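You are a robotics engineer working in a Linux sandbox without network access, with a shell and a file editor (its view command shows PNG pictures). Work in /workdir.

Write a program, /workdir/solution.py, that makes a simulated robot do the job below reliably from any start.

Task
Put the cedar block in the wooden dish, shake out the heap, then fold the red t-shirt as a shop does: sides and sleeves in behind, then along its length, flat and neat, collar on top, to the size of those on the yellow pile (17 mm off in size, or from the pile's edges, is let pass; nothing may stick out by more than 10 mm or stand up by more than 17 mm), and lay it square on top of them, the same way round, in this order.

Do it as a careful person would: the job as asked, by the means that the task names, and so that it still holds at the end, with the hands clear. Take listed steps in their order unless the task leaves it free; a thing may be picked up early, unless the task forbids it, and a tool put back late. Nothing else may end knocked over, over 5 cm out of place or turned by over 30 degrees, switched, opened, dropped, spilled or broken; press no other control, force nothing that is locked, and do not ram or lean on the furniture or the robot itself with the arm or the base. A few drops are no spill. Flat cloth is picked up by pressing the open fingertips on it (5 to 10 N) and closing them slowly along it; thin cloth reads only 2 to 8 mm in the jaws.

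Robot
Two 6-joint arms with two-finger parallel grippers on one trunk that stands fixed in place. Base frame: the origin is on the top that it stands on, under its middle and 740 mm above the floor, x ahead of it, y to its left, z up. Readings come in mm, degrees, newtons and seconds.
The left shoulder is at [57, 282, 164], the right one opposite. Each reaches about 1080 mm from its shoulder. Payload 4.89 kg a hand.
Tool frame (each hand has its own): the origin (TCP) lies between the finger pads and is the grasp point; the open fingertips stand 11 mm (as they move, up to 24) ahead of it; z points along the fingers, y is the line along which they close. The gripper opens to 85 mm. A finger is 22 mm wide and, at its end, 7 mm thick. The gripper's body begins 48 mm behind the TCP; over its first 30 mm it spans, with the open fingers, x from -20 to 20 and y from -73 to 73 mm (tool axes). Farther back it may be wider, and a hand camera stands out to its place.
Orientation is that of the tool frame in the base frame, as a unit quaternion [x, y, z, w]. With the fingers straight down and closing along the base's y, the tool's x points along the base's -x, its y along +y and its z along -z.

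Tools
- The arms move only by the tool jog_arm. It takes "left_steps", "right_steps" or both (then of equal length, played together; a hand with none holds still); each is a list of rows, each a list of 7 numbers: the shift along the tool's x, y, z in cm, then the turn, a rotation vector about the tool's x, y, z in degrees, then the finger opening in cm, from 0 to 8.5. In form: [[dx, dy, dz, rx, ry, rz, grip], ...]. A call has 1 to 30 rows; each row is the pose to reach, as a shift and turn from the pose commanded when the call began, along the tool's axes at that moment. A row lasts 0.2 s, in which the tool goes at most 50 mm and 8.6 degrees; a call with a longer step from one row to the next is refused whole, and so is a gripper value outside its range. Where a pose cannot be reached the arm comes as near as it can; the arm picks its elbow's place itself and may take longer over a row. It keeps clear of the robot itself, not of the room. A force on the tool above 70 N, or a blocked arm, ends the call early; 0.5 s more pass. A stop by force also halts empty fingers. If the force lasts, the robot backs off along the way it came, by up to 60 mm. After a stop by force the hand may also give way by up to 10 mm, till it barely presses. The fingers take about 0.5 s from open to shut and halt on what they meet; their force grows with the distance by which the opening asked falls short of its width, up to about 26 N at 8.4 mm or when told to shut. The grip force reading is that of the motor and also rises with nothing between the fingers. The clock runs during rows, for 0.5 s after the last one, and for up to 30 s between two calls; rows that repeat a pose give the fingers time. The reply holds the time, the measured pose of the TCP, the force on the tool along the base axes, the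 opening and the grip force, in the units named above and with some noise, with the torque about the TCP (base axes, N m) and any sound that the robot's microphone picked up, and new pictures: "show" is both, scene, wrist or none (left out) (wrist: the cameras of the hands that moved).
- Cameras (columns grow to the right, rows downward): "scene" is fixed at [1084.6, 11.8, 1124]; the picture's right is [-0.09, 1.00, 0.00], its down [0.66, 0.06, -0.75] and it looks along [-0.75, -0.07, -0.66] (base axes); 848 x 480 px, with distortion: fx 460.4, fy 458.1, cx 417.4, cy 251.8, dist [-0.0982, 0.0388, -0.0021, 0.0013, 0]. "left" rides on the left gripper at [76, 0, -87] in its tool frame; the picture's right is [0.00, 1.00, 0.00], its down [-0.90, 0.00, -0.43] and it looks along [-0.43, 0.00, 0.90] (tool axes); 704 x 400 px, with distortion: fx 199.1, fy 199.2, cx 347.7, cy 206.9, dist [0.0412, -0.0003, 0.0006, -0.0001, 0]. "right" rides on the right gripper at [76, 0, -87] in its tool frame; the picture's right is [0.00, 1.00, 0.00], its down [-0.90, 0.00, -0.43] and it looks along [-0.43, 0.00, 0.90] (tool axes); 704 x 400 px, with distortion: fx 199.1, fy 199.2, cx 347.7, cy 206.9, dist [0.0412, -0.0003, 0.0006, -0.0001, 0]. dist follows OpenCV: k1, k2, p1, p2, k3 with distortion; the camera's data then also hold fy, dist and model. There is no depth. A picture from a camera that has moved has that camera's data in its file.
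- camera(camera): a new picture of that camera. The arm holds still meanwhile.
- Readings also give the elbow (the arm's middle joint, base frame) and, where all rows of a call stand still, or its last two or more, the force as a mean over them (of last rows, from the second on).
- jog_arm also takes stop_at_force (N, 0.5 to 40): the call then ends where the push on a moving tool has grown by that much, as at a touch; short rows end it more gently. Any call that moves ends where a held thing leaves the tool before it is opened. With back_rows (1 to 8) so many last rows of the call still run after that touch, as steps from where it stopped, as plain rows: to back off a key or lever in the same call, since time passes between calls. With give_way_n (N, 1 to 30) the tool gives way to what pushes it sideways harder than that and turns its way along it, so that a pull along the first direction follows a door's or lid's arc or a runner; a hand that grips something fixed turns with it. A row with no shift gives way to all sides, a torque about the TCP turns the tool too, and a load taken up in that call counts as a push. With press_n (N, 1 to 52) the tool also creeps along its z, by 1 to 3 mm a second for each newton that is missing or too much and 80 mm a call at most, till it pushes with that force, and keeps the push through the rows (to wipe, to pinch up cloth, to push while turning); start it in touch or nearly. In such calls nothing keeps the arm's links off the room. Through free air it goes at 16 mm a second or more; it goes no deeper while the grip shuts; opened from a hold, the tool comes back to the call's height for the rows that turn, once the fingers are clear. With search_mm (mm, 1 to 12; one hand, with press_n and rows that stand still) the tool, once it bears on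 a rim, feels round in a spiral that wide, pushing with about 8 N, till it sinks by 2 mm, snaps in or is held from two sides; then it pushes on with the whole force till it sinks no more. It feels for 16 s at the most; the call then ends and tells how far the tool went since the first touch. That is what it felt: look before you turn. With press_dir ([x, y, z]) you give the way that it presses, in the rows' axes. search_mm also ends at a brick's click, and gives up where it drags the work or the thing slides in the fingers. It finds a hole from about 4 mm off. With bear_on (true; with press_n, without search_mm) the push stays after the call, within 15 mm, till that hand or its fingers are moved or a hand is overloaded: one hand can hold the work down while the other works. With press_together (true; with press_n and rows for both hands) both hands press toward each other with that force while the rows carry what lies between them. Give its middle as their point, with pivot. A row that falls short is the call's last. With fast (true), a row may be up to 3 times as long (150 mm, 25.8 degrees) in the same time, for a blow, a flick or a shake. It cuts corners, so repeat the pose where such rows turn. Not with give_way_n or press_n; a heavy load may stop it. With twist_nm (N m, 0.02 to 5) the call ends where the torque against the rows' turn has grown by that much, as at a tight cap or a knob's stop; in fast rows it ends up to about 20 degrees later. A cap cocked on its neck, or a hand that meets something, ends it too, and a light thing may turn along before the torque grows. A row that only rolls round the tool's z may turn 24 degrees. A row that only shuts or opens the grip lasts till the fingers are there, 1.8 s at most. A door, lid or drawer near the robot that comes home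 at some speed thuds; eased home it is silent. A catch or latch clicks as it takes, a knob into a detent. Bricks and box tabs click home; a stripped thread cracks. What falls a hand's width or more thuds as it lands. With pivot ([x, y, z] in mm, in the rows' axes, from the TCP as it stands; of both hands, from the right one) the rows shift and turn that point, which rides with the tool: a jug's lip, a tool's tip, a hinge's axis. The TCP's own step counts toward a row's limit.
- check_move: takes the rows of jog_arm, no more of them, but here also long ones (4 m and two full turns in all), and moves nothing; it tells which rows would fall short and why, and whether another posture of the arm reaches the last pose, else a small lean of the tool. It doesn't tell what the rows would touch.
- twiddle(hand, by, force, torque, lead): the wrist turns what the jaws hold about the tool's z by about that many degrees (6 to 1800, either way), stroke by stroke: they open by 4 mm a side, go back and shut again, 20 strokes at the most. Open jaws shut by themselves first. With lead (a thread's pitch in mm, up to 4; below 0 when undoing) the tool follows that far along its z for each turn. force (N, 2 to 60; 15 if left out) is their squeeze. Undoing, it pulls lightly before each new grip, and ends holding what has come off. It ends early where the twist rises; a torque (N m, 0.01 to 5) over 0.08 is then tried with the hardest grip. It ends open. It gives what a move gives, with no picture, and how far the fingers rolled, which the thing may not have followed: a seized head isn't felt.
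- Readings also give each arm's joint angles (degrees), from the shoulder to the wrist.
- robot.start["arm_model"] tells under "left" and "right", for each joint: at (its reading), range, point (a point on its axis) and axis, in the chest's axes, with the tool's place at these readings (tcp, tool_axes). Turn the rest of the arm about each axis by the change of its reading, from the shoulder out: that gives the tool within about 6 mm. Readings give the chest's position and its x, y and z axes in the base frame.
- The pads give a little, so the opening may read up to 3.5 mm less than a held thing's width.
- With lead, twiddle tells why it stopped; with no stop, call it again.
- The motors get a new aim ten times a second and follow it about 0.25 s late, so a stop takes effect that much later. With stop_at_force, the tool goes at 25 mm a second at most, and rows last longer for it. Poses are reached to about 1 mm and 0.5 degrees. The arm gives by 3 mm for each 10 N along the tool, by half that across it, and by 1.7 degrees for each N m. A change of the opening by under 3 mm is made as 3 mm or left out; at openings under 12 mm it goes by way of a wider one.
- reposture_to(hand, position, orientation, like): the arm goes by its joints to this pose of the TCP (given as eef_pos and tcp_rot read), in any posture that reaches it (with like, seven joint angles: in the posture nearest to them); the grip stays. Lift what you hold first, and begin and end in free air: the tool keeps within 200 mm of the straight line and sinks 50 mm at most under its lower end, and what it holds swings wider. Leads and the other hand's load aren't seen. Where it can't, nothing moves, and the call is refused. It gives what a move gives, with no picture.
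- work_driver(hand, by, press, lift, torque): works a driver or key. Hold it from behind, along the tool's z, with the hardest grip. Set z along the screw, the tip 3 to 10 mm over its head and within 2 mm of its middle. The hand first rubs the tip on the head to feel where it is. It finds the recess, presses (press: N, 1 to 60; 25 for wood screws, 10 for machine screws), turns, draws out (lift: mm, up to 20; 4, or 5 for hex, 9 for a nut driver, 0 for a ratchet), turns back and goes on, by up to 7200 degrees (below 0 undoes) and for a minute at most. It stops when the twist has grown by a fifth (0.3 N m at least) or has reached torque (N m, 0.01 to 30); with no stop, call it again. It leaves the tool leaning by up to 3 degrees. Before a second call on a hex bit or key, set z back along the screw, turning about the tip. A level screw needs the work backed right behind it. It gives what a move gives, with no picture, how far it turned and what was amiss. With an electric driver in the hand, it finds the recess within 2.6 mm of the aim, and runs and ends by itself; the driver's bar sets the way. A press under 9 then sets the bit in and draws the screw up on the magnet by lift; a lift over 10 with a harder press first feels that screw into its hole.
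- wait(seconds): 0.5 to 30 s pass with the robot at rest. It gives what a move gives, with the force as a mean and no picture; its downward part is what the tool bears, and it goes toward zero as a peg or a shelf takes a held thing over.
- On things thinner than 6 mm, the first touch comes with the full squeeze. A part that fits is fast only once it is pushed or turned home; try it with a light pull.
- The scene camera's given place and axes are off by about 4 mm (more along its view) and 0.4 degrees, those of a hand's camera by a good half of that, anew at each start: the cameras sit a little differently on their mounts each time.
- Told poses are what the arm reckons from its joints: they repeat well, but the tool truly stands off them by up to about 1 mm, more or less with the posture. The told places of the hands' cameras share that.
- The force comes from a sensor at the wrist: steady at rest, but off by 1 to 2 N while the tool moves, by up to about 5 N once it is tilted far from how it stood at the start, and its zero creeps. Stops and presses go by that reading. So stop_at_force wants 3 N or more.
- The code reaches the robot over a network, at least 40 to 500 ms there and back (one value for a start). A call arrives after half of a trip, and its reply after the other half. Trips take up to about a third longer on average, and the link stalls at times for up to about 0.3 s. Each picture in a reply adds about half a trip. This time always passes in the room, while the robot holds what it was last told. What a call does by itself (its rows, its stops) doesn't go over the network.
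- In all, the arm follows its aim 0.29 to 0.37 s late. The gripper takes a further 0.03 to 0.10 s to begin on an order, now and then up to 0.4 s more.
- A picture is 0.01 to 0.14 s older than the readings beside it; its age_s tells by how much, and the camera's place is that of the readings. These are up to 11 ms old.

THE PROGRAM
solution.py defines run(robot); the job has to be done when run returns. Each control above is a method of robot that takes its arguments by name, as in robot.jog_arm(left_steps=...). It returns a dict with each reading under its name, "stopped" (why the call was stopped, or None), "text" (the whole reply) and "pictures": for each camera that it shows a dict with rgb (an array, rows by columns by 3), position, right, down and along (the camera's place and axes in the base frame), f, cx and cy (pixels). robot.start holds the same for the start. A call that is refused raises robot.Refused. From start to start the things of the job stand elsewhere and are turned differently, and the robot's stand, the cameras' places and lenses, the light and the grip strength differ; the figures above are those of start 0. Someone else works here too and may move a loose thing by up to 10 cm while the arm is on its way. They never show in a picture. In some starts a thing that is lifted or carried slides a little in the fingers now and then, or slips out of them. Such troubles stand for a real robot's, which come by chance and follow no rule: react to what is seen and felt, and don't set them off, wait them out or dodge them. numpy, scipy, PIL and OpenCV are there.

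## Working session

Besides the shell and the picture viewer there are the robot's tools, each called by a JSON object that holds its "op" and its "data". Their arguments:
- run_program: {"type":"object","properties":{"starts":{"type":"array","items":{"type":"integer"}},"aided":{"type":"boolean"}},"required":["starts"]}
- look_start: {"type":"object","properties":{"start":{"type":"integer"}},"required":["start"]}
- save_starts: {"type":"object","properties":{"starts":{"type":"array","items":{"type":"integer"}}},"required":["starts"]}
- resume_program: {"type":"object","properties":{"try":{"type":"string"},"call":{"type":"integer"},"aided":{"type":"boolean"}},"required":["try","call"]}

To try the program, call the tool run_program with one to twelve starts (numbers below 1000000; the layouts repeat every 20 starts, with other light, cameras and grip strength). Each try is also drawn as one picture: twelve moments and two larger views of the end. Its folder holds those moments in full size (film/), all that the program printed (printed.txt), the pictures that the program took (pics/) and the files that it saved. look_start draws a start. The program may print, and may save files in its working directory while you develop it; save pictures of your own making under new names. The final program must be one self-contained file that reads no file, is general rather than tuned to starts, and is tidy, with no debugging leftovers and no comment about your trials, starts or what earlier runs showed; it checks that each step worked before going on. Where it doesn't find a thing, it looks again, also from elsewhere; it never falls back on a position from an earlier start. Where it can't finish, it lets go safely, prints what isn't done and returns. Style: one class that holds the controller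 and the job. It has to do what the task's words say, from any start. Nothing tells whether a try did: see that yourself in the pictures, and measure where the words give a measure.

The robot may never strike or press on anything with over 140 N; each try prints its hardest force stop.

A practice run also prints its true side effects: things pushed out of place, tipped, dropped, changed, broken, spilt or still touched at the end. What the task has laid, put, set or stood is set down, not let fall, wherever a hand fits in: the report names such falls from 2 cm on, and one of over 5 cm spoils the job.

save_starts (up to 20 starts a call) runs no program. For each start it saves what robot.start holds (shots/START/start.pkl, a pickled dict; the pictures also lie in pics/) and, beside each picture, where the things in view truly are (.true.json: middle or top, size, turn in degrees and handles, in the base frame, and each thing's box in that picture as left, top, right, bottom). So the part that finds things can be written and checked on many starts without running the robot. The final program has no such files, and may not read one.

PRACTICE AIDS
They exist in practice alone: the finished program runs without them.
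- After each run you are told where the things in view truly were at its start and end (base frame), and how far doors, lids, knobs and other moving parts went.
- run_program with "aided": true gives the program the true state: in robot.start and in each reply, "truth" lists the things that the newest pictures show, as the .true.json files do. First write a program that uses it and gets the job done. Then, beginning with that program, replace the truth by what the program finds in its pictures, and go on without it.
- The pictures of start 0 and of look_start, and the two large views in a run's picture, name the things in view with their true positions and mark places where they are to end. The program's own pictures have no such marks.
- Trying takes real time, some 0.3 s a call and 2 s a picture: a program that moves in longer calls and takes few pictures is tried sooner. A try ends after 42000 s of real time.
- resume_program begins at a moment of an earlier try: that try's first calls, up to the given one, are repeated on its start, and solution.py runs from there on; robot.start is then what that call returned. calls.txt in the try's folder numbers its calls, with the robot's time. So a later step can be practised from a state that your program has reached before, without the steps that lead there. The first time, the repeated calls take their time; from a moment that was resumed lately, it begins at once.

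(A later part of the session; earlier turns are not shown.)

View /workdir/pics/m0.png

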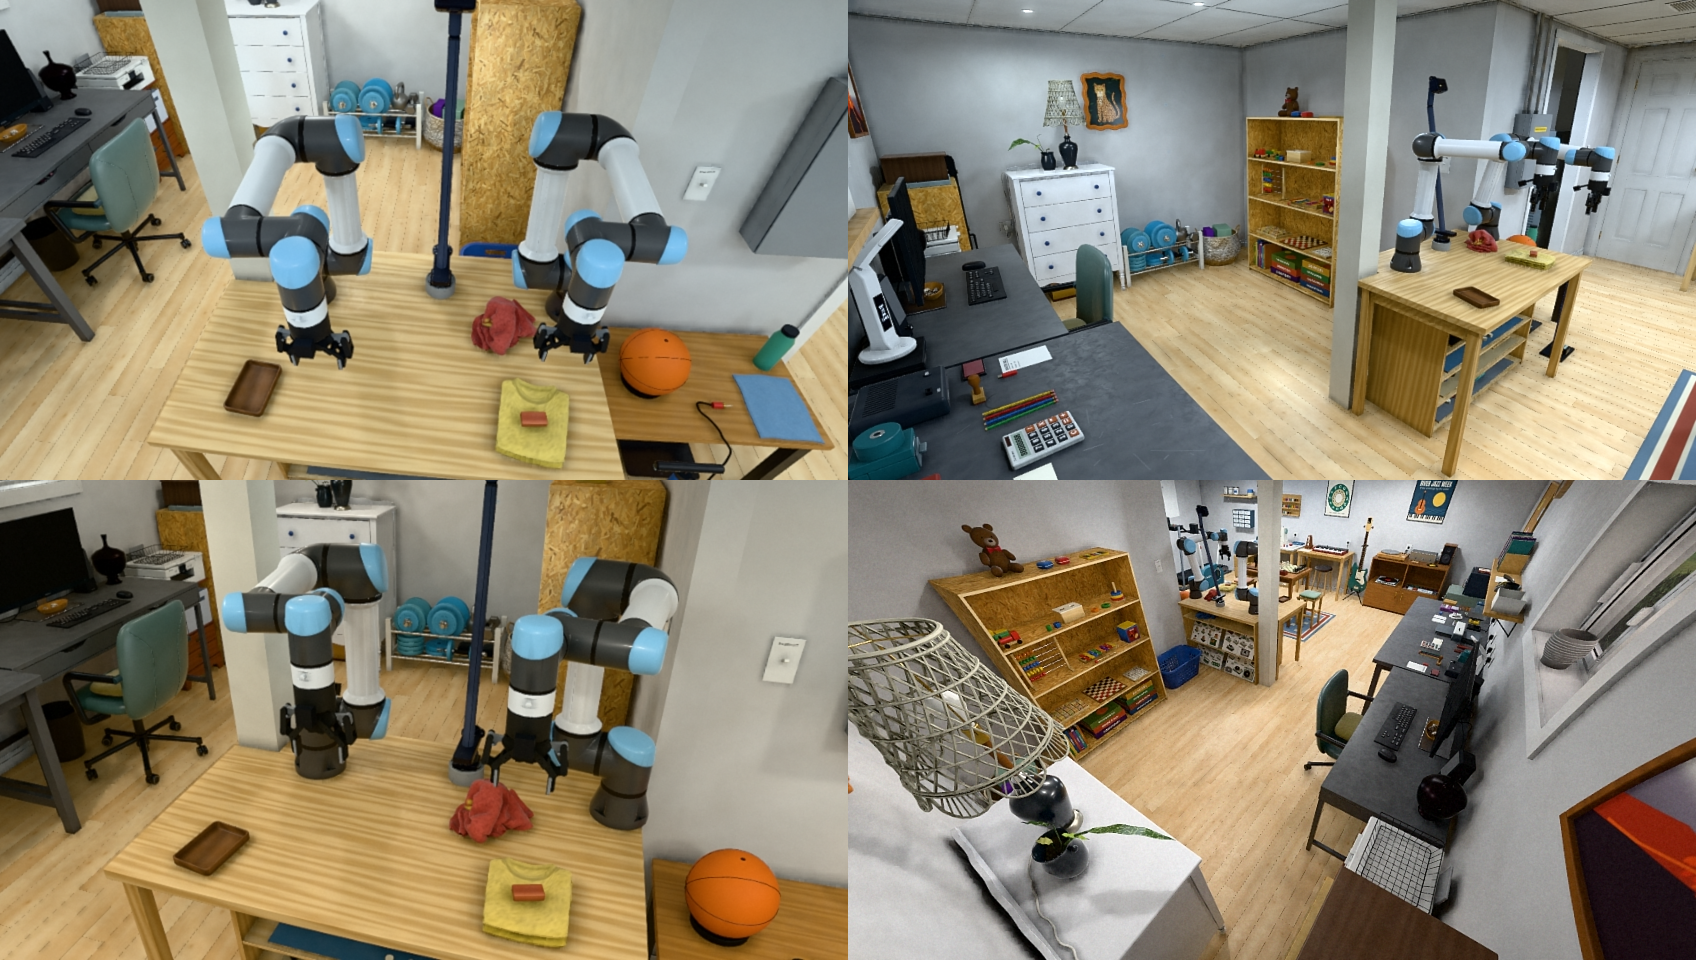

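View /workdir/pics/m4.png

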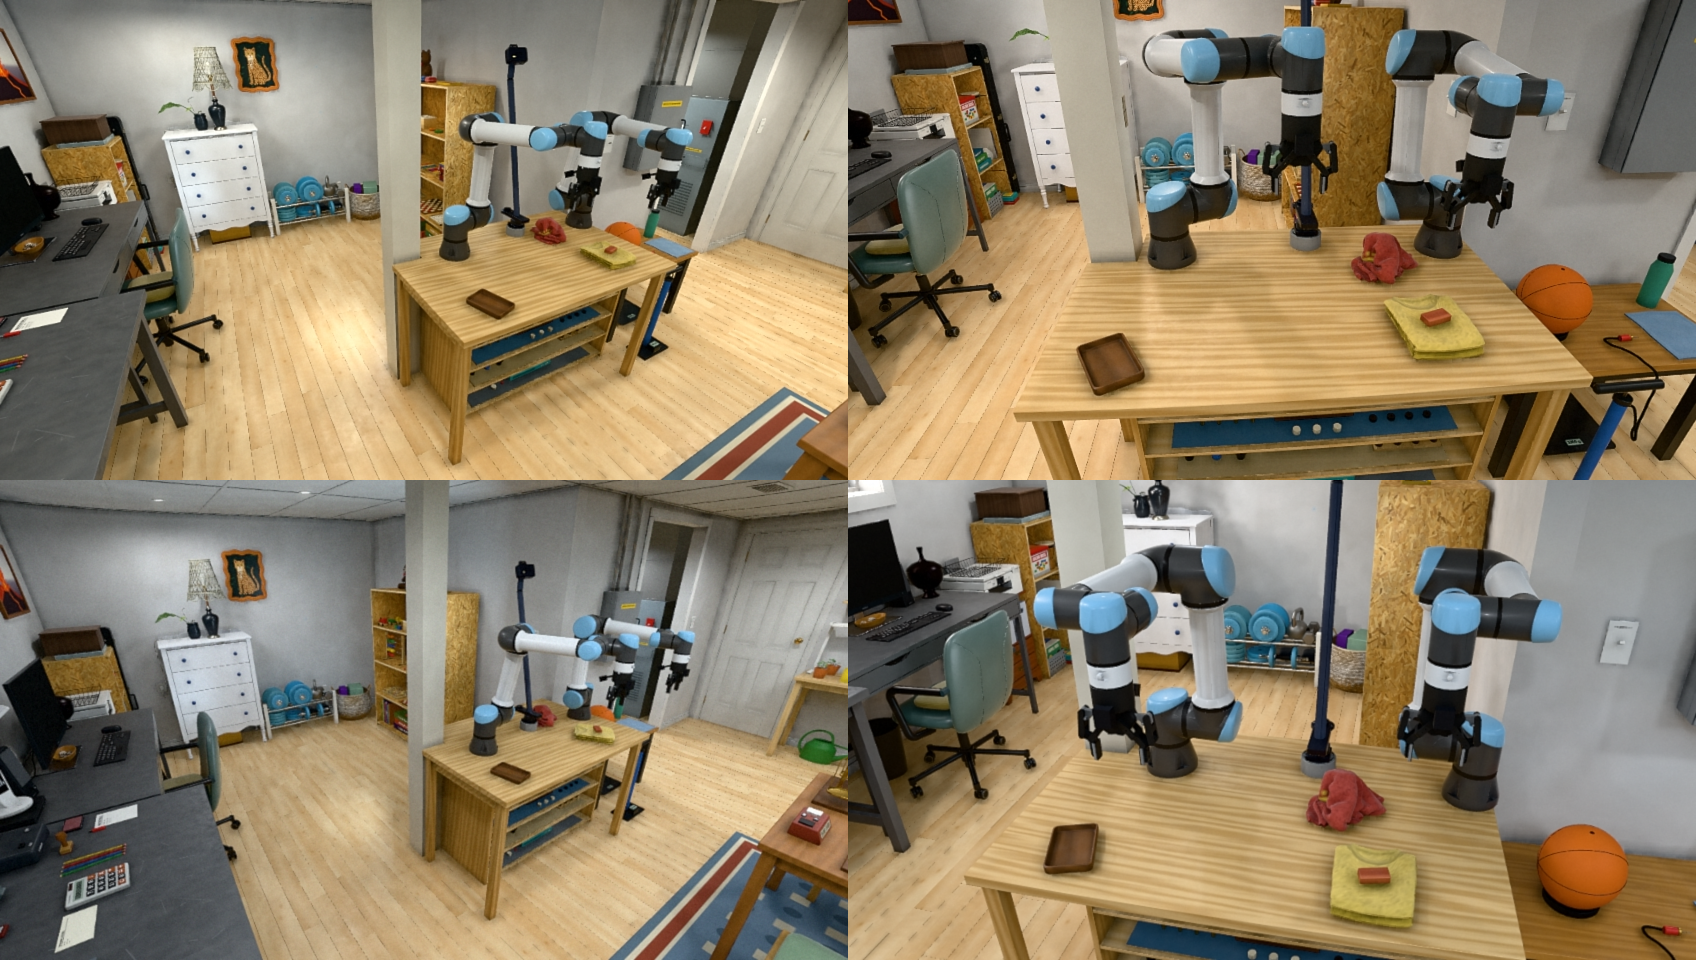

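View /workdir/pics/m8.png

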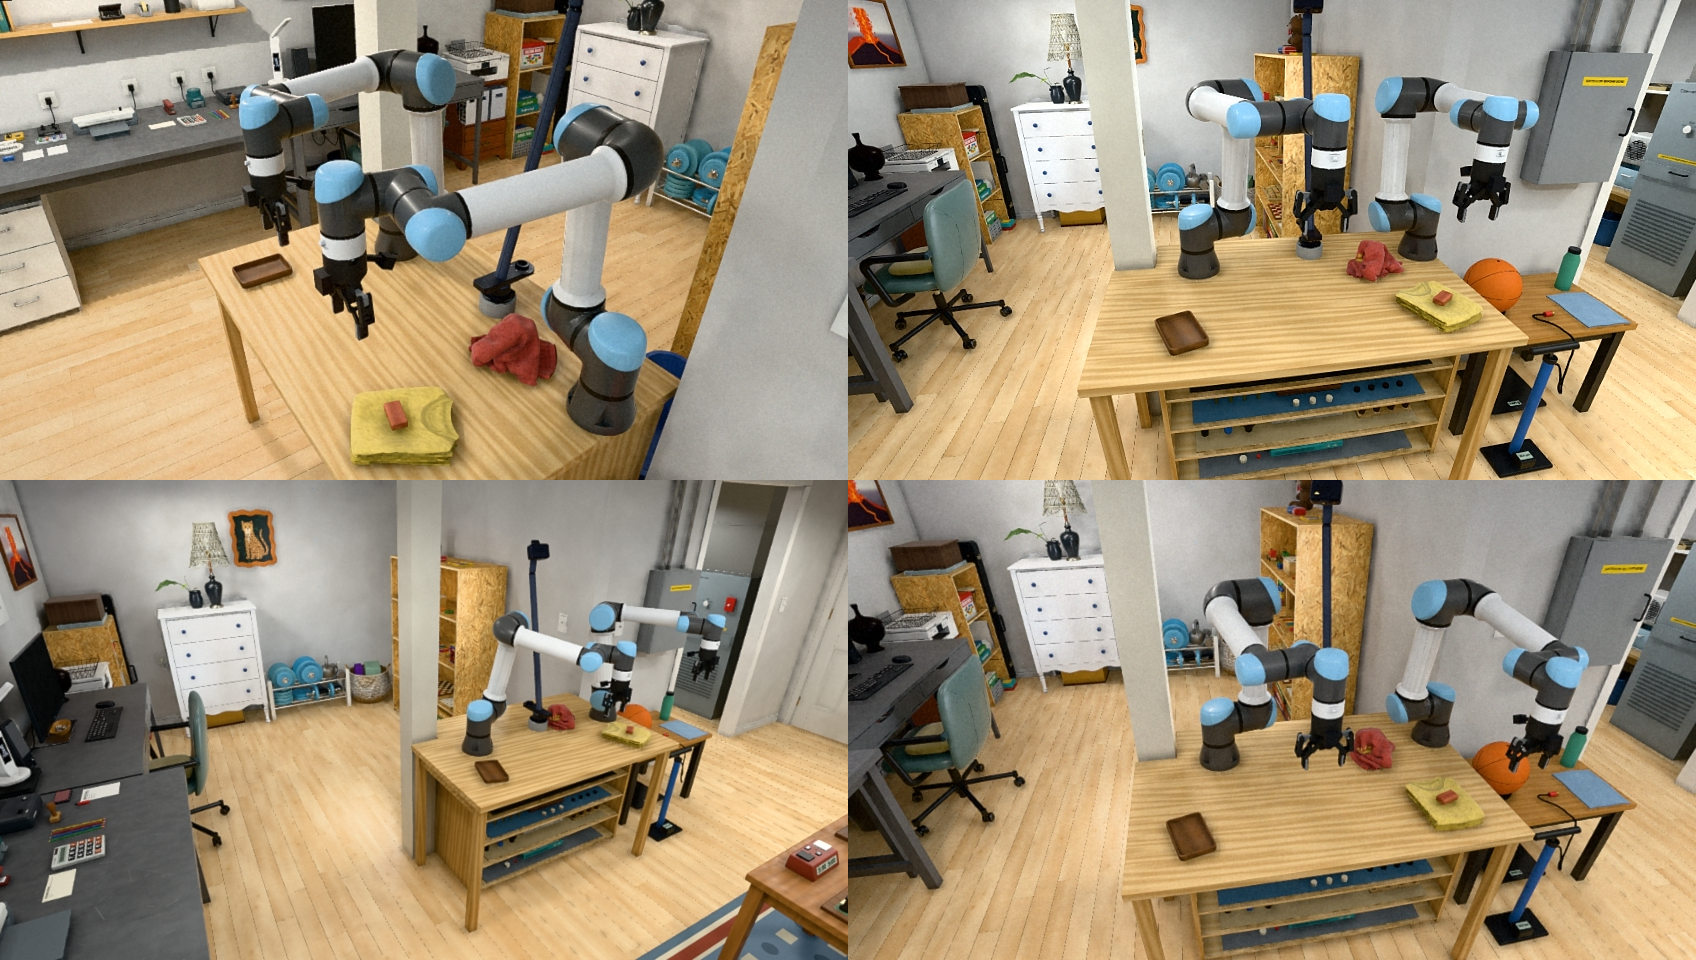

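View /workdir/pics/m12.png

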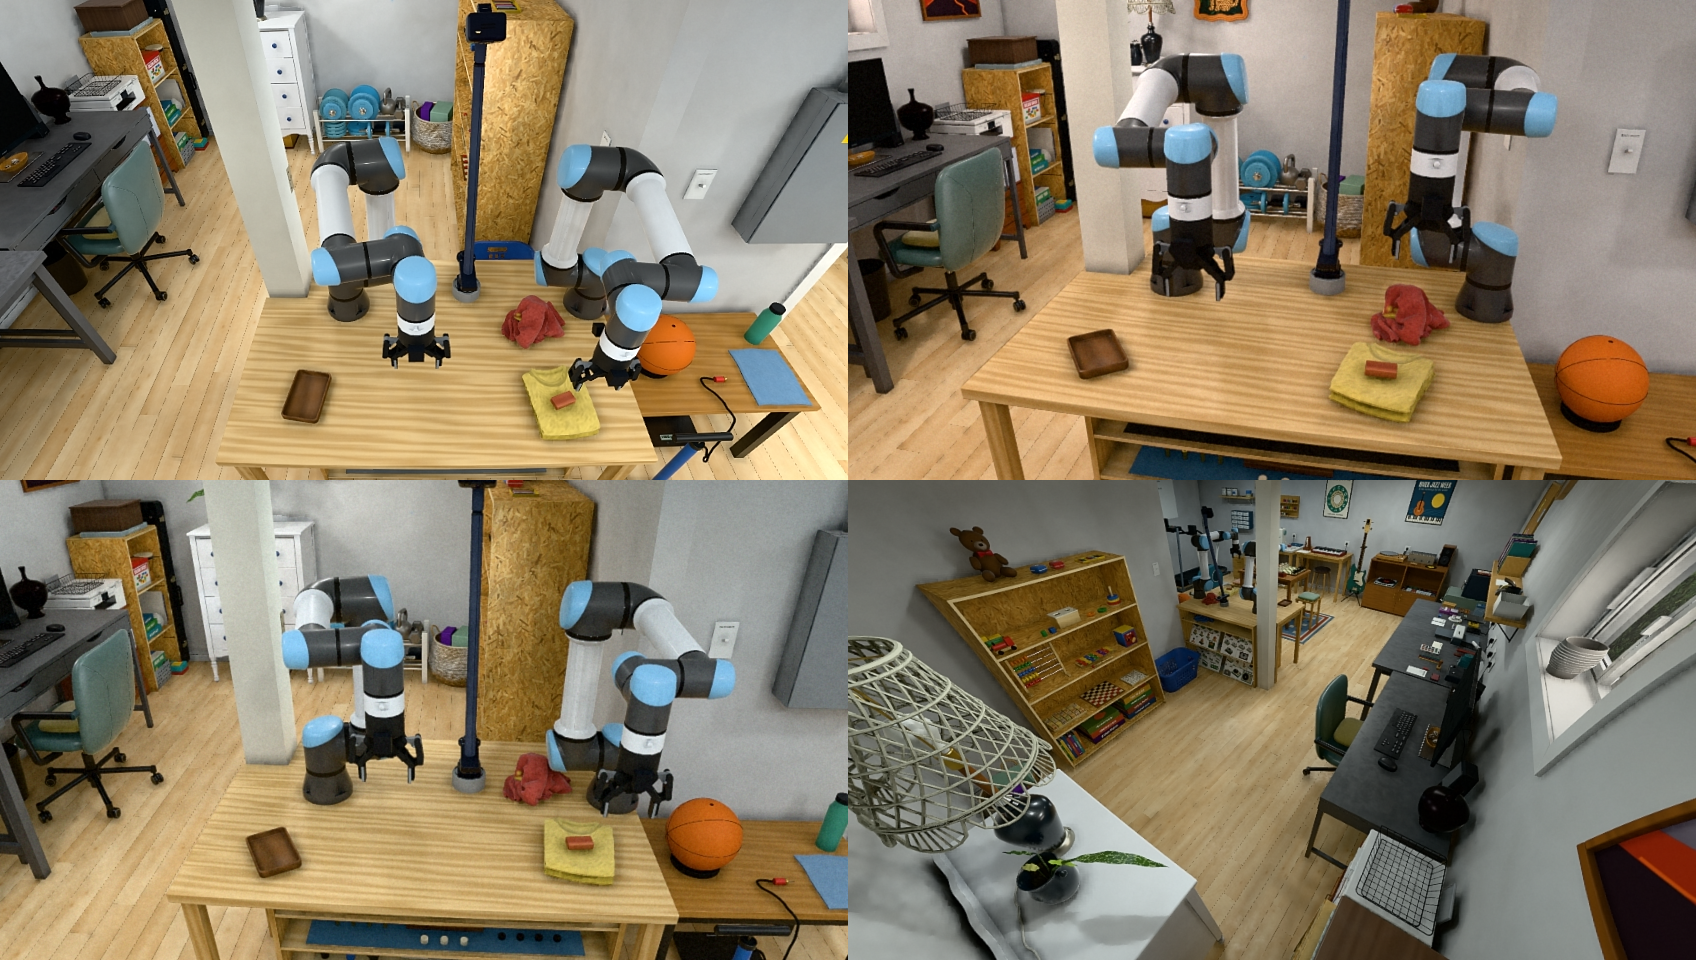

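View /workdir/pics/m16.png

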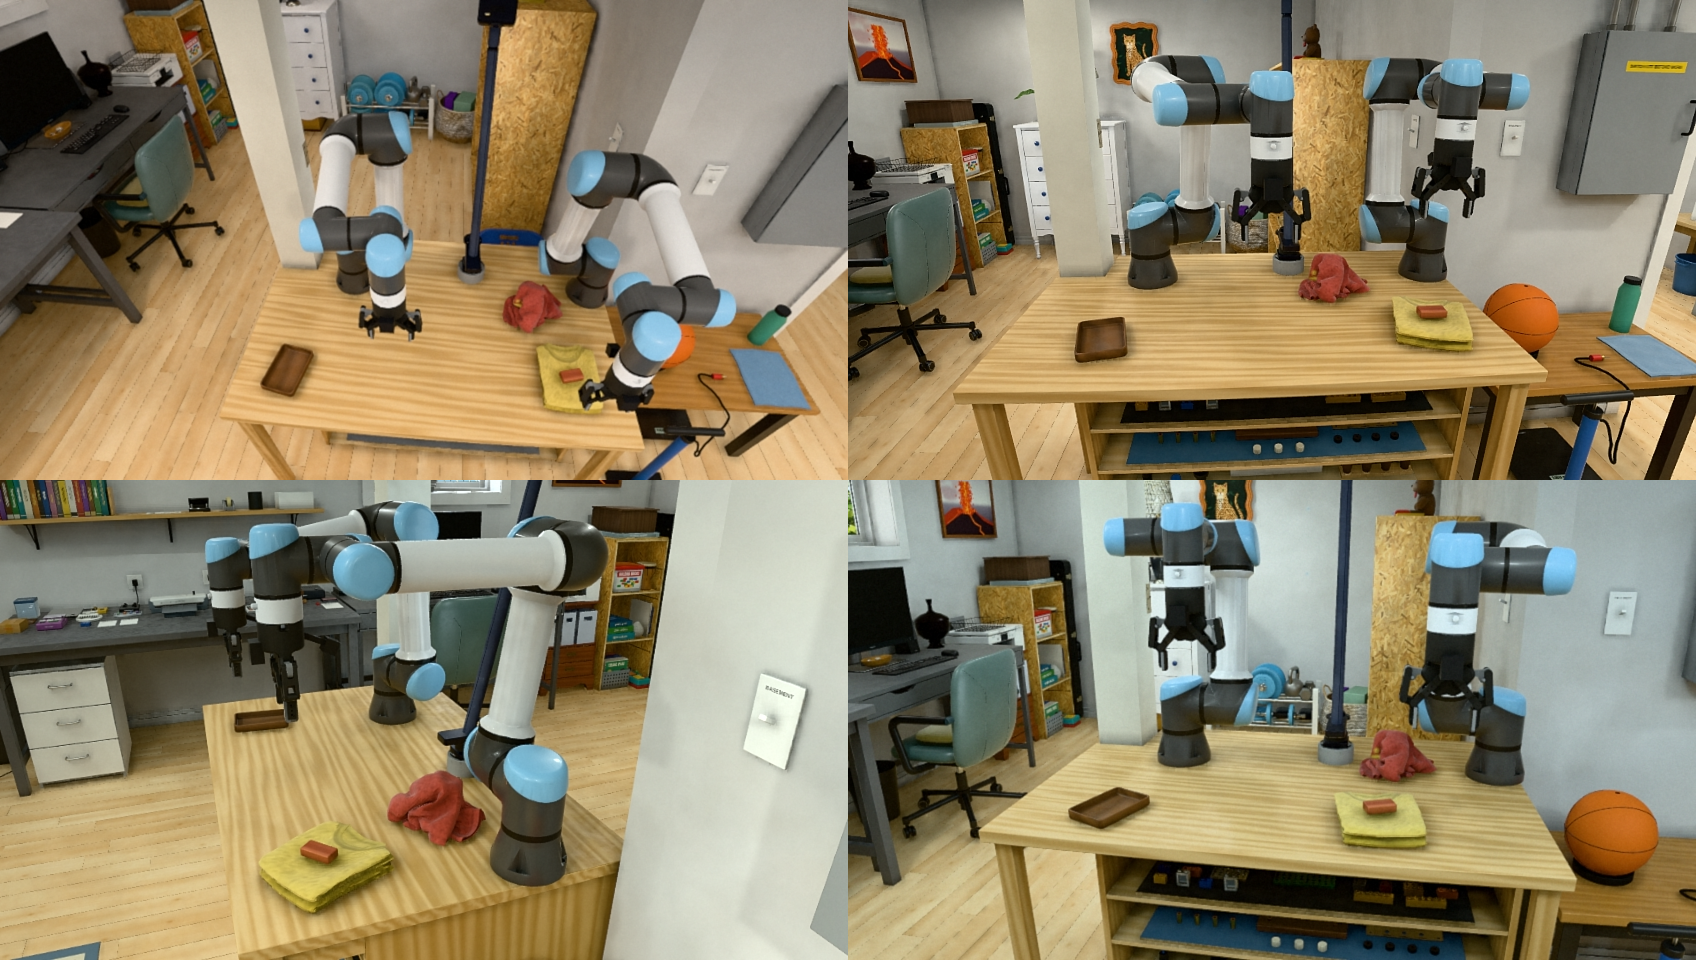

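```bash
cd /workdir; python3 -c "
import json,pickle
for i in range(20):
    t=json.load(open(f'shots/{i}/pics/000_scene.true.json'))['things']
    s=pickle.load(open(f'shots/{i}/start.pkl','rb'))
    print('==',i,'L',s['left_eef_pos'],'R',s['right_eef_pos'],'chest',s['chest position'],'cam',s['pictures']['scene']['position'], s['arm_model']['left']['point'][0])
    for x in t:
        print('   ',x['name'],{k:v for k,v in x.items() if k not in('name','box','own_corners','corners','tilt','foot_top_z')})
"
```

```text
== 0 L [488.5, 275.8, 320.9] R [567.7, -229.7, 355.3] chest [-0.0, -0.1, 163.9] cam [1084.6   11.8 1124. ] [60.0, 420.0, 0.0]
    cedar block {'centre': [489.0, 259.0, 51.0], 'size': [65.0, 35.0, 18.0], 'yaw': 94.0}
    wooden dish {'top': [442.0, -495.0, 5.0], 'size': [100.0, 150.0], 'yaw': 85.0}
    red t-shirt {'centre': [159.0, 197.0, 31.0], 'top_z': 106.0, 'lies_open': 0.2, 'neck': [59.0, 205.0, 2.0]}
    folded child t-shirt {'centre': [471.0, 262.0, 31.0], 'size': [189.0, 229.0, 21.0], 'yaw': 80.0}
    folded child t-shirt {'centre': [474.0, 265.0, 10.0], 'size': [189.0, 229.0, 21.0], 'yaw': 78.0}
== 1 L [628.7, 223.0, 300.9] R [528.8, -186.7, 350.4] chest [0.0, -0.0, 164.0] cam [ 1196.2 -2170.6   736.6] [60.0, 420.0, 0.0]
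    cedar block {'centre': [435.0, 156.0, 51.0], 'size': [65.0, 35.0, 18.0], 'yaw': 109.0}
    wooden dish {'top': [473.0, -518.0, 5.0], 'size': [100.0, 150.0], 'yaw': 71.0}
    red t-shirt {'centre': [134.0, 201.0, 31.0], 'top_z': 106.0, 'lies_open': 0.21, 'neck': [35.0, 224.0, 2.0]}
    folded child t-shirt {'centre': [417.0, 155.0, 31.0], 'size': [189.0, 229.0, 21.0], 'yaw': 95.0}
    folded child t-shirt {'centre': [419.0, 158.0, 10.0], 'size': [189.0, 229.0, 21.0], 'yaw': 93.0}
== 2 L [524.9, 198.0, 354.1] R [529.3, -185.7, 356.0] chest [0.1, -0.0, 164.0] cam [1434.3  264.3  954.4] [60.0, 420.0, 0.0]
    cedar block {'centre': [471.0, 230.0, 51.0], 'size': [65.0, 35.0, 18.0], 'yaw': 107.0}
    wooden dish {'top': [490.0, -513.0, 5.0], 'size': [100.0, 150.0], 'yaw': 82.0}
    red t-shirt {'centre': [179.0, 98.0, 31.0], 'top_z': 107.0, 'lies_open': 0.2, 'neck': [79.0, 107.0, 2.0]}
    folded child t-shirt {'centre': [453.0, 229.0, 31.0], 'size': [189.0, 229.0, 21.0], 'yaw': 93.0}
    folded child t-shirt {'centre': [455.0, 232.0, 10.0], 'size': [189.0, 229.0, 21.0], 'yaw': 91.0}
== 3 L [416.5, 228.3, 356.4] R [538.3, -158.7, 307.8] chest [0.0, -0.1, 164.0] cam [-2413.1 -2135.5  1203.2] [60.0, 420.0, 0.0]
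    cedar block {'centre': [481.0, 276.0, 51.0], 'size': [65.0, 35.0, 18.0], 'yaw': 115.0}
    wooden dish {'top': [519.0, -486.0, 5.0], 'size': [100.0, 150.0], 'yaw': 82.0}
    red t-shirt {'centre': [130.0, 210.0, 31.0], 'top_z': 106.0, 'lies_open': 0.2, 'neck': [29.0, 198.0, 2.0]}
    folded child t-shirt {'centre': [464.0, 272.0, 31.0], 'size': [189.0, 229.0, 21.0], 'yaw': 100.0}
    folded child t-shirt {'centre': [466.0, 276.0, 10.0], 'size': [189.0, 229.0, 21.0], 'yaw': 99.0}
    wooden dish {'centre': [519.0, -486.0, 12.0], 'size': [110.0, 160.0, 24.0], 'yaw': 82.0}
== 4 L [604.3, 198.9, 332.8] R [531.5, -178.4, 366.6] chest [-0.1, 0.0, 164.1] cam [ 1428.6 -1306.8   844.6] [60.0, 420.0, 0.0]
    cedar block {'centre': [439.0, 212.0, 51.0], 'size': [65.0, 35.0, 18.0], 'yaw': 103.0}
    wooden dish {'top': [491.0, -527.0, 5.0], 'size': [100.0, 150.0], 'yaw': 108.0}
    red t-shirt {'centre': [109.0, 134.0, 31.0], 'top_z': 106.0, 'lies_open': 0.21, 'neck': [10.0, 112.0, 2.0]}
    folded child t-shirt {'centre': [421.0, 212.0, 31.0], 'size': [189.0, 229.0, 21.0], 'yaw': 89.0}
    folded child t-shirt {'centre': [424.0, 215.0, 10.0], 'size': [189.0, 229.0, 21.0], 'yaw': 87.0}
== 5 L [492.2, 270.5, 291.0] R [465.9, -95.4, 368.3] chest [-0.1, -0.1, 164.1] cam [1351.7 -227.8  706.5] [60.0, 420.0, 0.0]
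    cedar block {'centre': [493.0, 233.0, 51.0], 'size': [65.0, 35.0, 18.0], 'yaw': 107.0}
    wooden dish {'top': [550.0, -510.0, 5.0], 'size': [100.0, 150.0], 'yaw': 118.0}
    red t-shirt {'centre': [165.0, 203.0, 31.0], 'top_z': 106.0, 'lies_open': 0.2, 'neck': [64.0, 208.0, 2.0]}
    folded child t-shirt {'centre': [475.0, 232.0, 31.0], 'size': [189.0, 229.0, 21.0], 'yaw': 93.0}
    folded child t-shirt {'centre': [478.0, 235.0, 10.0], 'size': [189.0, 229.0, 21.0], 'yaw': 91.0}
== 6 L [569.9, 420.8, 315.0] R [576.1, -159.3, 350.0] chest [0.0, 0.2, 164.0] cam [ 1363.2 -1727.2   901. ] [60.0, 420.0, 0.0]
    cedar block {'centre': [311.0, 221.0, 51.0], 'size': [65.0, 35.0, 18.0], 'yaw': 138.0}
    wooden dish {'top': [325.0, -501.0, 5.0], 'size': [100.0, 150.0], 'yaw': 101.0}
    red t-shirt {'centre': [-25.0, 161.0, 31.0], 'top_z': 107.0, 'lies_open': 0.2, 'neck': [-121.0, 192.0, 2.0]}
    folded child t-shirt {'centre': [296.0, 211.0, 31.0], 'size': [189.0, 229.0, 21.0], 'yaw': 123.0}
== 7 L [494.6, 264.9, 353.6] R [605.2, -305.4, 353.6] chest [-0.1, -0.1, 164.1] cam [1496.3  149.9  911.5] [60.0, 420.0, 0.0]
    cedar block {'centre': [492.0, 178.0, 51.0], 'size': [65.0, 35.0, 18.0], 'yaw': 104.0}
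    wooden dish {'top': [492.0, -519.0, 5.0], 'size': [100.0, 150.0], 'yaw': 110.0}
    red t-shirt {'centre': [185.0, 87.0, 31.0], 'top_z': 107.0, 'lies_open': 0.2, 'neck': [84.0, 86.0, 2.0]}
    folded child t-shirt {'centre': [474.0, 178.0, 31.0], 'size': [189.0, 229.0, 21.0], 'yaw': 89.0}
    folded child t-shirt {'centre': [476.0, 181.0, 10.0], 'size': [189.0, 229.0, 21.0], 'yaw': 88.0}
    wooden dish {'centre': [492.0, -519.0, 12.0], 'size': [110.0, 160.0, 24.0], 'yaw': 110.0}
== 8 L [532.9, 175.1, 306.6] R [537.8, -159.6, 335.7] chest [0.0, 0.0, 164.0] cam [881.8 907.9 941.8] [60.0, 420.0, 0.0]
    cedar block {'centre': [466.0, 214.0, 51.0], 'size': [65.0, 35.0, 18.0], 'yaw': 74.0}
    wooden dish {'top': [479.0, -528.0, 5.0], 'size': [100.0, 150.0], 'yaw': 89.0}
    red t-shirt {'centre': [102.0, 175.0, 31.0], 'top_z': 106.0, 'lies_open': 0.21, 'neck': [5.0, 205.0, 2.0]}
    folded child t-shirt {'centre': [450.0, 224.0, 31.0], 'size': [189.0, 229.0, 21.0], 'yaw': 60.0}
    folded child t-shirt {'centre': [454.0, 225.0, 10.0], 'size': [189.0, 229.0, 21.0], 'yaw': 58.0}
== 9 L [517.7, 299.2, 334.1] R [546.8, -124.8, 341.2] chest [0.1, 0.0, 164.0] cam [1442.3 -421.2  732.4] [60.0, 420.0, 0.0]
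    cedar block {'centre': [458.0, 291.0, 51.0], 'size': [65.0, 35.0, 18.0], 'yaw': 125.0}
    wooden dish {'top': [445.0, -482.0, 5.0], 'size': [100.0, 150.0], 'yaw': 108.0}
    red t-shirt {'centre': [153.0, 196.0, 30.0], 'top_z': 105.0, 'lies_open': 0.21, 'neck': [60.0, 237.0, 2.0]}
    folded child t-shirt {'centre': [441.0, 285.0, 31.0], 'size': [189.0, 229.0, 21.0], 'yaw': 111.0}
    folded child t-shirt {'centre': [443.0, 289.0, 10.0], 'size': [189.0, 229.0, 21.0], 'yaw': 110.0}
== 10 L [488.1, 543.0, 344.0] R [474.6, -16.0, 277.6] chest [-0.1, -0.2, 164.1] cam [ 1707.8 -1585.3  1052.6] [60.0, 420.0, 0.0]
    cedar block {'centre': [319.0, 327.0, 51.0], 'size': [65.0, 35.0, 18.0], 'yaw': 126.0}
    wooden dish {'top': [280.0, -494.0, 5.0], 'size': [100.0, 150.0], 'yaw': 74.0}
    red t-shirt {'centre': [6.0, 150.0, 31.0], 'top_z': 107.0, 'lies_open': 0.2, 'neck': [-95.0, 150.0, 2.0]}
    folded child t-shirt {'centre': [302.0, 320.0, 31.0], 'size': [189.0, 229.0, 21.0], 'yaw': 111.0}
    folded child t-shirt {'centre': [304.0, 324.0, 10.0], 'size': [189.0, 229.0, 21.0], 'yaw': 110.0}
== 11 L [617.9, 357.4, 266.0] R [529.1, -186.1, 285.0] chest [-0.0, 0.0, 164.1] cam [1403.3 -492.2  942.5] [60.0, 420.0, 0.0]
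    cedar block {'centre': [467.0, 256.0, 51.0], 'size': [65.0, 35.0, 18.0], 'yaw': 107.0}
    wooden dish {'top': [449.0, -543.0, 5.0], 'size': [100.0, 150.0], 'yaw': 105.0}
    red t-shirt {'centre': [129.0, 144.0, 31.0], 'top_z': 107.0, 'lies_open': 0.2, 'neck': [32.0, 117.0, 2.0]}
    folded child t-shirt {'centre': [449.0, 255.0, 31.0], 'size': [189.0, 229.0, 21.0], 'yaw': 93.0}
    folded child t-shirt {'centre': [451.0, 258.0, 10.0], 'size': [189.0, 229.0, 21.0], 'yaw': 91.0}
== 12 L [574.5, 229.8, 322.5] R [532.6, -176.3, 358.1] chest [0.3, -0.0, 164.0] cam [1092.7 -167.8 1216.5] [60.0, 420.0, 0.0]
    cedar block {'centre': [464.0, 239.0, 51.0], 'size': [65.0, 35.0, 18.0], 'yaw': 110.0}
    wooden dish {'top': [424.0, -504.0, 5.0], 'size': [100.0, 150.0], 'yaw': 82.0}
    red t-shirt {'centre': [155.0, 211.0, 32.0], 'top_z': 107.0, 'lies_open': 0.21, 'neck': [63.0, 253.0, 2.0]}
    folded child t-shirt {'centre': [446.0, 238.0, 31.0], 'size': [189.0, 229.0, 21.0], 'yaw': 96.0}
    folded child t-shirt {'centre': [448.0, 241.0, 10.0], 'size': [189.0, 229.0, 21.0], 'yaw': 95.0}
== 13 L [526.0, 195.1, 343.2] R [594.4, -207.4, 265.9] chest [0.1, -0.1, 163.8] cam [1544.9   82.3  768.8] [60.0, 420.0, 0.0]
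    cedar block {'centre': [462.0, 146.0, 51.0], 'size': [65.0, 35.0, 18.0], 'yaw': 87.0}
    wooden dish {'top': [455.0, -487.0, 5.0], 'size': [100.0, 150.0], 'yaw': 126.0}
    red t-shirt {'centre': [178.0, 212.0, 31.0], 'top_z': 107.0, 'lies_open': 0.2, 'neck': [78.0, 199.0, 2.0]}
    folded child t-shirt {'centre': [445.0, 151.0, 31.0], 'size': [189.0, 229.0, 21.0], 'yaw': 73.0}
    folded child t-shirt {'centre': [449.0, 153.0, 10.0], 'size': [189.0, 229.0, 21.0], 'yaw': 71.0}
    wooden dish {'centre': [455.0, -487.0, 12.0], 'size': [110.0, 160.0, 24.0], 'yaw': 126.0}
== 14 L [565.0, 296.2, 321.0] R [531.2, -181.3, 365.7] chest [0.1, -0.1, 163.9] cam [1553.4  -53.9 1025.2] [60.0, 420.0, 0.0]
    cedar block {'centre': [330.0, 275.0, 51.0], 'size': [65.0, 35.0, 18.0], 'yaw': 95.0}
    wooden dish {'top': [363.0, -505.0, 5.0], 'size': [100.0, 150.0], 'yaw': 120.0}
    red t-shirt {'centre': [6.0, 198.0, 31.0], 'top_z': 107.0, 'lies_open': 0.21, 'neck': [-93.0, 216.0, 2.0]}
    folded child t-shirt {'centre': [312.0, 278.0, 31.0], 'size': [189.0, 229.0, 21.0], 'yaw': 81.0}
    folded child t-shirt {'centre': [315.0, 280.0, 10.0], 'size': [189.0, 229.0, 21.0], 'yaw': 80.0}
== 15 L [548.0, 230.2, 351.5] R [632.7, -216.2, 280.6] chest [0.2, -0.1, 163.9] cam [-2447.7 -2103.3  1207.2] [60.0, 420.0, 0.0]
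    cedar block {'centre': [348.0, 203.0, 51.0], 'size': [65.0, 35.0, 18.0], 'yaw': 112.0}
    wooden dish {'top': [403.0, -534.0, 5.0], 'size': [100.0, 150.0], 'yaw': 90.0}
    red t-shirt {'centre': [7.0, 197.0, 31.0], 'top_z': 106.0, 'lies_open': 0.21, 'neck': [-92.0, 175.0, 2.0]}
    folded child t-shirt {'centre': [331.0, 200.0, 31.0], 'size': [189.0, 229.0, 21.0], 'yaw': 98.0}
    folded child t-shirt {'centre': [333.0, 204.0, 10.0], 'size': [189.0, 229.0, 21.0], 'yaw': 96.0}
== 16 L [650.5, 272.6, 291.1] R [514.4, -223.2, 321.7] chest [0.0, 0.1, 163.8] cam [1108.9 -114.  1193.5] [60.0, 420.0, 0.0]
    cedar block {'centre': [436.0, 291.0, 51.0], 'size': [65.0, 35.0, 18.0], 'yaw': 103.0}
    wooden dish {'top': [460.0, -565.0, 5.0], 'size': [100.0, 150.0], 'yaw': 79.0}
    red t-shirt {'centre': [154.0, 205.0, 30.0], 'top_z': 105.0, 'lies_open': 0.21, 'neck': [54.0, 225.0, 2.0]}
    folded child t-shirt {'centre': [418.0, 292.0, 31.0], 'size': [189.0, 229.0, 21.0], 'yaw': 89.0}
    folded child t-shirt {'centre': [421.0, 295.0, 10.0], 'size': [189.0, 229.0, 21.0], 'yaw': 88.0}
== 17 L [494.4, 265.4, 312.8] R [551.9, -101.0, 283.1] chest [-0.1, -0.2, 163.8] cam [1406.6 -169.   546.6] [60.0, 420.0, 0.0]
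    cedar block {'centre': [427.0, 295.0, 51.0], 'size': [65.0, 35.0, 18.0], 'yaw': 88.0}
    wooden dish {'top': [440.0, -479.0, 5.0], 'size': [100.0, 150.0], 'yaw': 103.0}
    red t-shirt {'centre': [162.0, 105.0, 31.0], 'top_z': 106.0, 'lies_open': 0.21, 'neck': [63.0, 129.0, 2.0]}
    folded child t-shirt {'centre': [410.0, 300.0, 31.0], 'size': [189.0, 229.0, 21.0], 'yaw': 73.0}
    folded child t-shirt {'centre': [414.0, 302.0, 10.0], 'size': [189.0, 229.0, 21.0], 'yaw': 72.0}
== 18 L [482.7, 286.8, 342.7] R [534.9, -169.0, 283.2] chest [0.0, -0.1, 164.0] cam [ 613.8 1271.9  712.1] [60.0, 420.0, 0.0]
    cedar block {'centre': [450.0, 311.0, 51.0], 'size': [65.0, 35.0, 18.0], 'yaw': 132.0}
    wooden dish {'top': [458.0, -494.0, 5.0], 'size': [100.0, 150.0], 'yaw': 84.0}
    red t-shirt {'centre': [167.0, 200.0, 31.0], 'top_z': 106.0, 'lies_open': 0.2, 'neck': [71.0, 230.0, 2.0]}
    folded child t-shirt {'centre': [434.0, 303.0, 31.0], 'size': [189.0, 229.0, 21.0], 'yaw': 118.0}
    folded child t-shirt {'centre': [435.0, 307.0, 10.0], 'size': [189.0, 229.0, 21.0], 'yaw': 116.0}
    wooden dish {'centre': [458.0, -494.0, 12.0], 'size': [110.0, 160.0, 24.0], 'yaw': 84.0}
== 19 L [626.3, 204.1, 302.3] R [493.6, -266.0, 357.3] chest [0.1, 0.1, 163.9] cam [1617.7   80.6  589.5] [60.0, 420.0, 0.0]
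    cedar block {'centre': [414.0, 117.0, 51.0], 'size': [65.0, 35.0, 18.0], 'yaw': 111.0}
    wooden dish {'top': [433.0, -483.0, 5.0], 'size': [100.0, 150.0], 'yaw': 68.0}
    red t-shirt {'centre': [50.0, 160.0, 31.0], 'top_z': 107.0, 'lies_open': 0.21, 'neck': [-51.0, 165.0, 2.0]}
    folded child t-shirt {'centre': [396.0, 114.0, 31.0], 'size': [189.0, 229.0, 21.0], 'yaw': 97.0}
    folded child t-shirt {'centre': [399.0, 118.0, 10.0], 'size': [189.0, 229.0, 21.0], 'yaw': 95.0}
    wooden dish {'centre': [433.0, -483.0, 12.0], 'size': [110.0, 160.0, 24.0], 'yaw': 68.0}
```

```bash
mkdir -p /workdir/dev; cd /workdir; cat > dev/cam.py <<'E'
import numpy as np, cv2, json, pickle
def project(c,P):
    P=np.asarray(P,float); d=P-np.asarray(c['position'])
    z=d@np.asarray(c['along']); x=d@np.asarray(c['right'])/z; y=d@np.asarray(c['down'])/z
    k1,k2,p1,p2,k3=c['dist']; r2=x*x+y*y; g=1+k1*r2+k2*r2**2+k3*r2**3
    u=c['cx']+c['f']*(x*g+2*p1*x*y+p2*(r2+2*x*x)); v=c['cy']+c['fy']*(y*g+p1*(r2+2*y*y)+2*p2*x*y)
    bad=(z<=1)|(r2>6)
    return np.stack([np.where(bad,-1e3,u),np.where(bad,-1e3,v)],-1)
def ortho(c,img,x0,x1,y0,y1,s=1.0,z=0):
    """rows = x (down), cols = y (right)"""
    X,Y=np.meshgrid(np.arange(x0,x1,s),np.arange(y0,y1,s),indexing='ij')
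    uv=project(c,np.stack([X,Y,np.full_like(X,z,dtype=float)],-1)).astype(np.float32)
    return cv2.remap(img,uv[...,0],uv[...,1],cv2.INTER_CUBIC)
def grid(im,x0,y0,s,step=100):
    h,w=im.shape[:2]
    for x in range(-1000,1500,step):
        r=int((x-x0)/s)
        if 0<=r<h: cv2.line(im,(0,r),(w,r),(255,255,255) if x else (255,0,0),1); cv2.putText(im,str(x),(0,r-2),0,.35,(255,0,0))
    for y in range(-1000,1500,step):
        r=int((y-y0)/s)
        if 0<=r<w: cv2.line(im,(r,0),(r,h),(255,255,255) if y else (255,0,0),1); cv2.putText(im,str(y),(r,10),0,.35,(255,0,0))
    return im
def load(p):
    c=json.load(open(p[:-4]+'.json')); return c,cv2.imread(p)
E
python3 -c "
import sys; sys.path.insert(0,'dev')
from cam import *
ims=[]
for i in [0,2,5,7,10,14,16,19,13]:
    c,im=load(f'shots/{i}/pics/000_scene.png')
    o=grid(ortho(c,im,-300,750,-850,650,2.6),-300,-850,2.6); cv2.putText(o,str(i),(30,40),0,1,(0,0,255),2); ims.append(o)
cv2.imwrite('pics/o.png',np.vstack([np.hstack(ims[k:k+3]) for k in (0,3,6)]))
"
```

```text
(no output)
```

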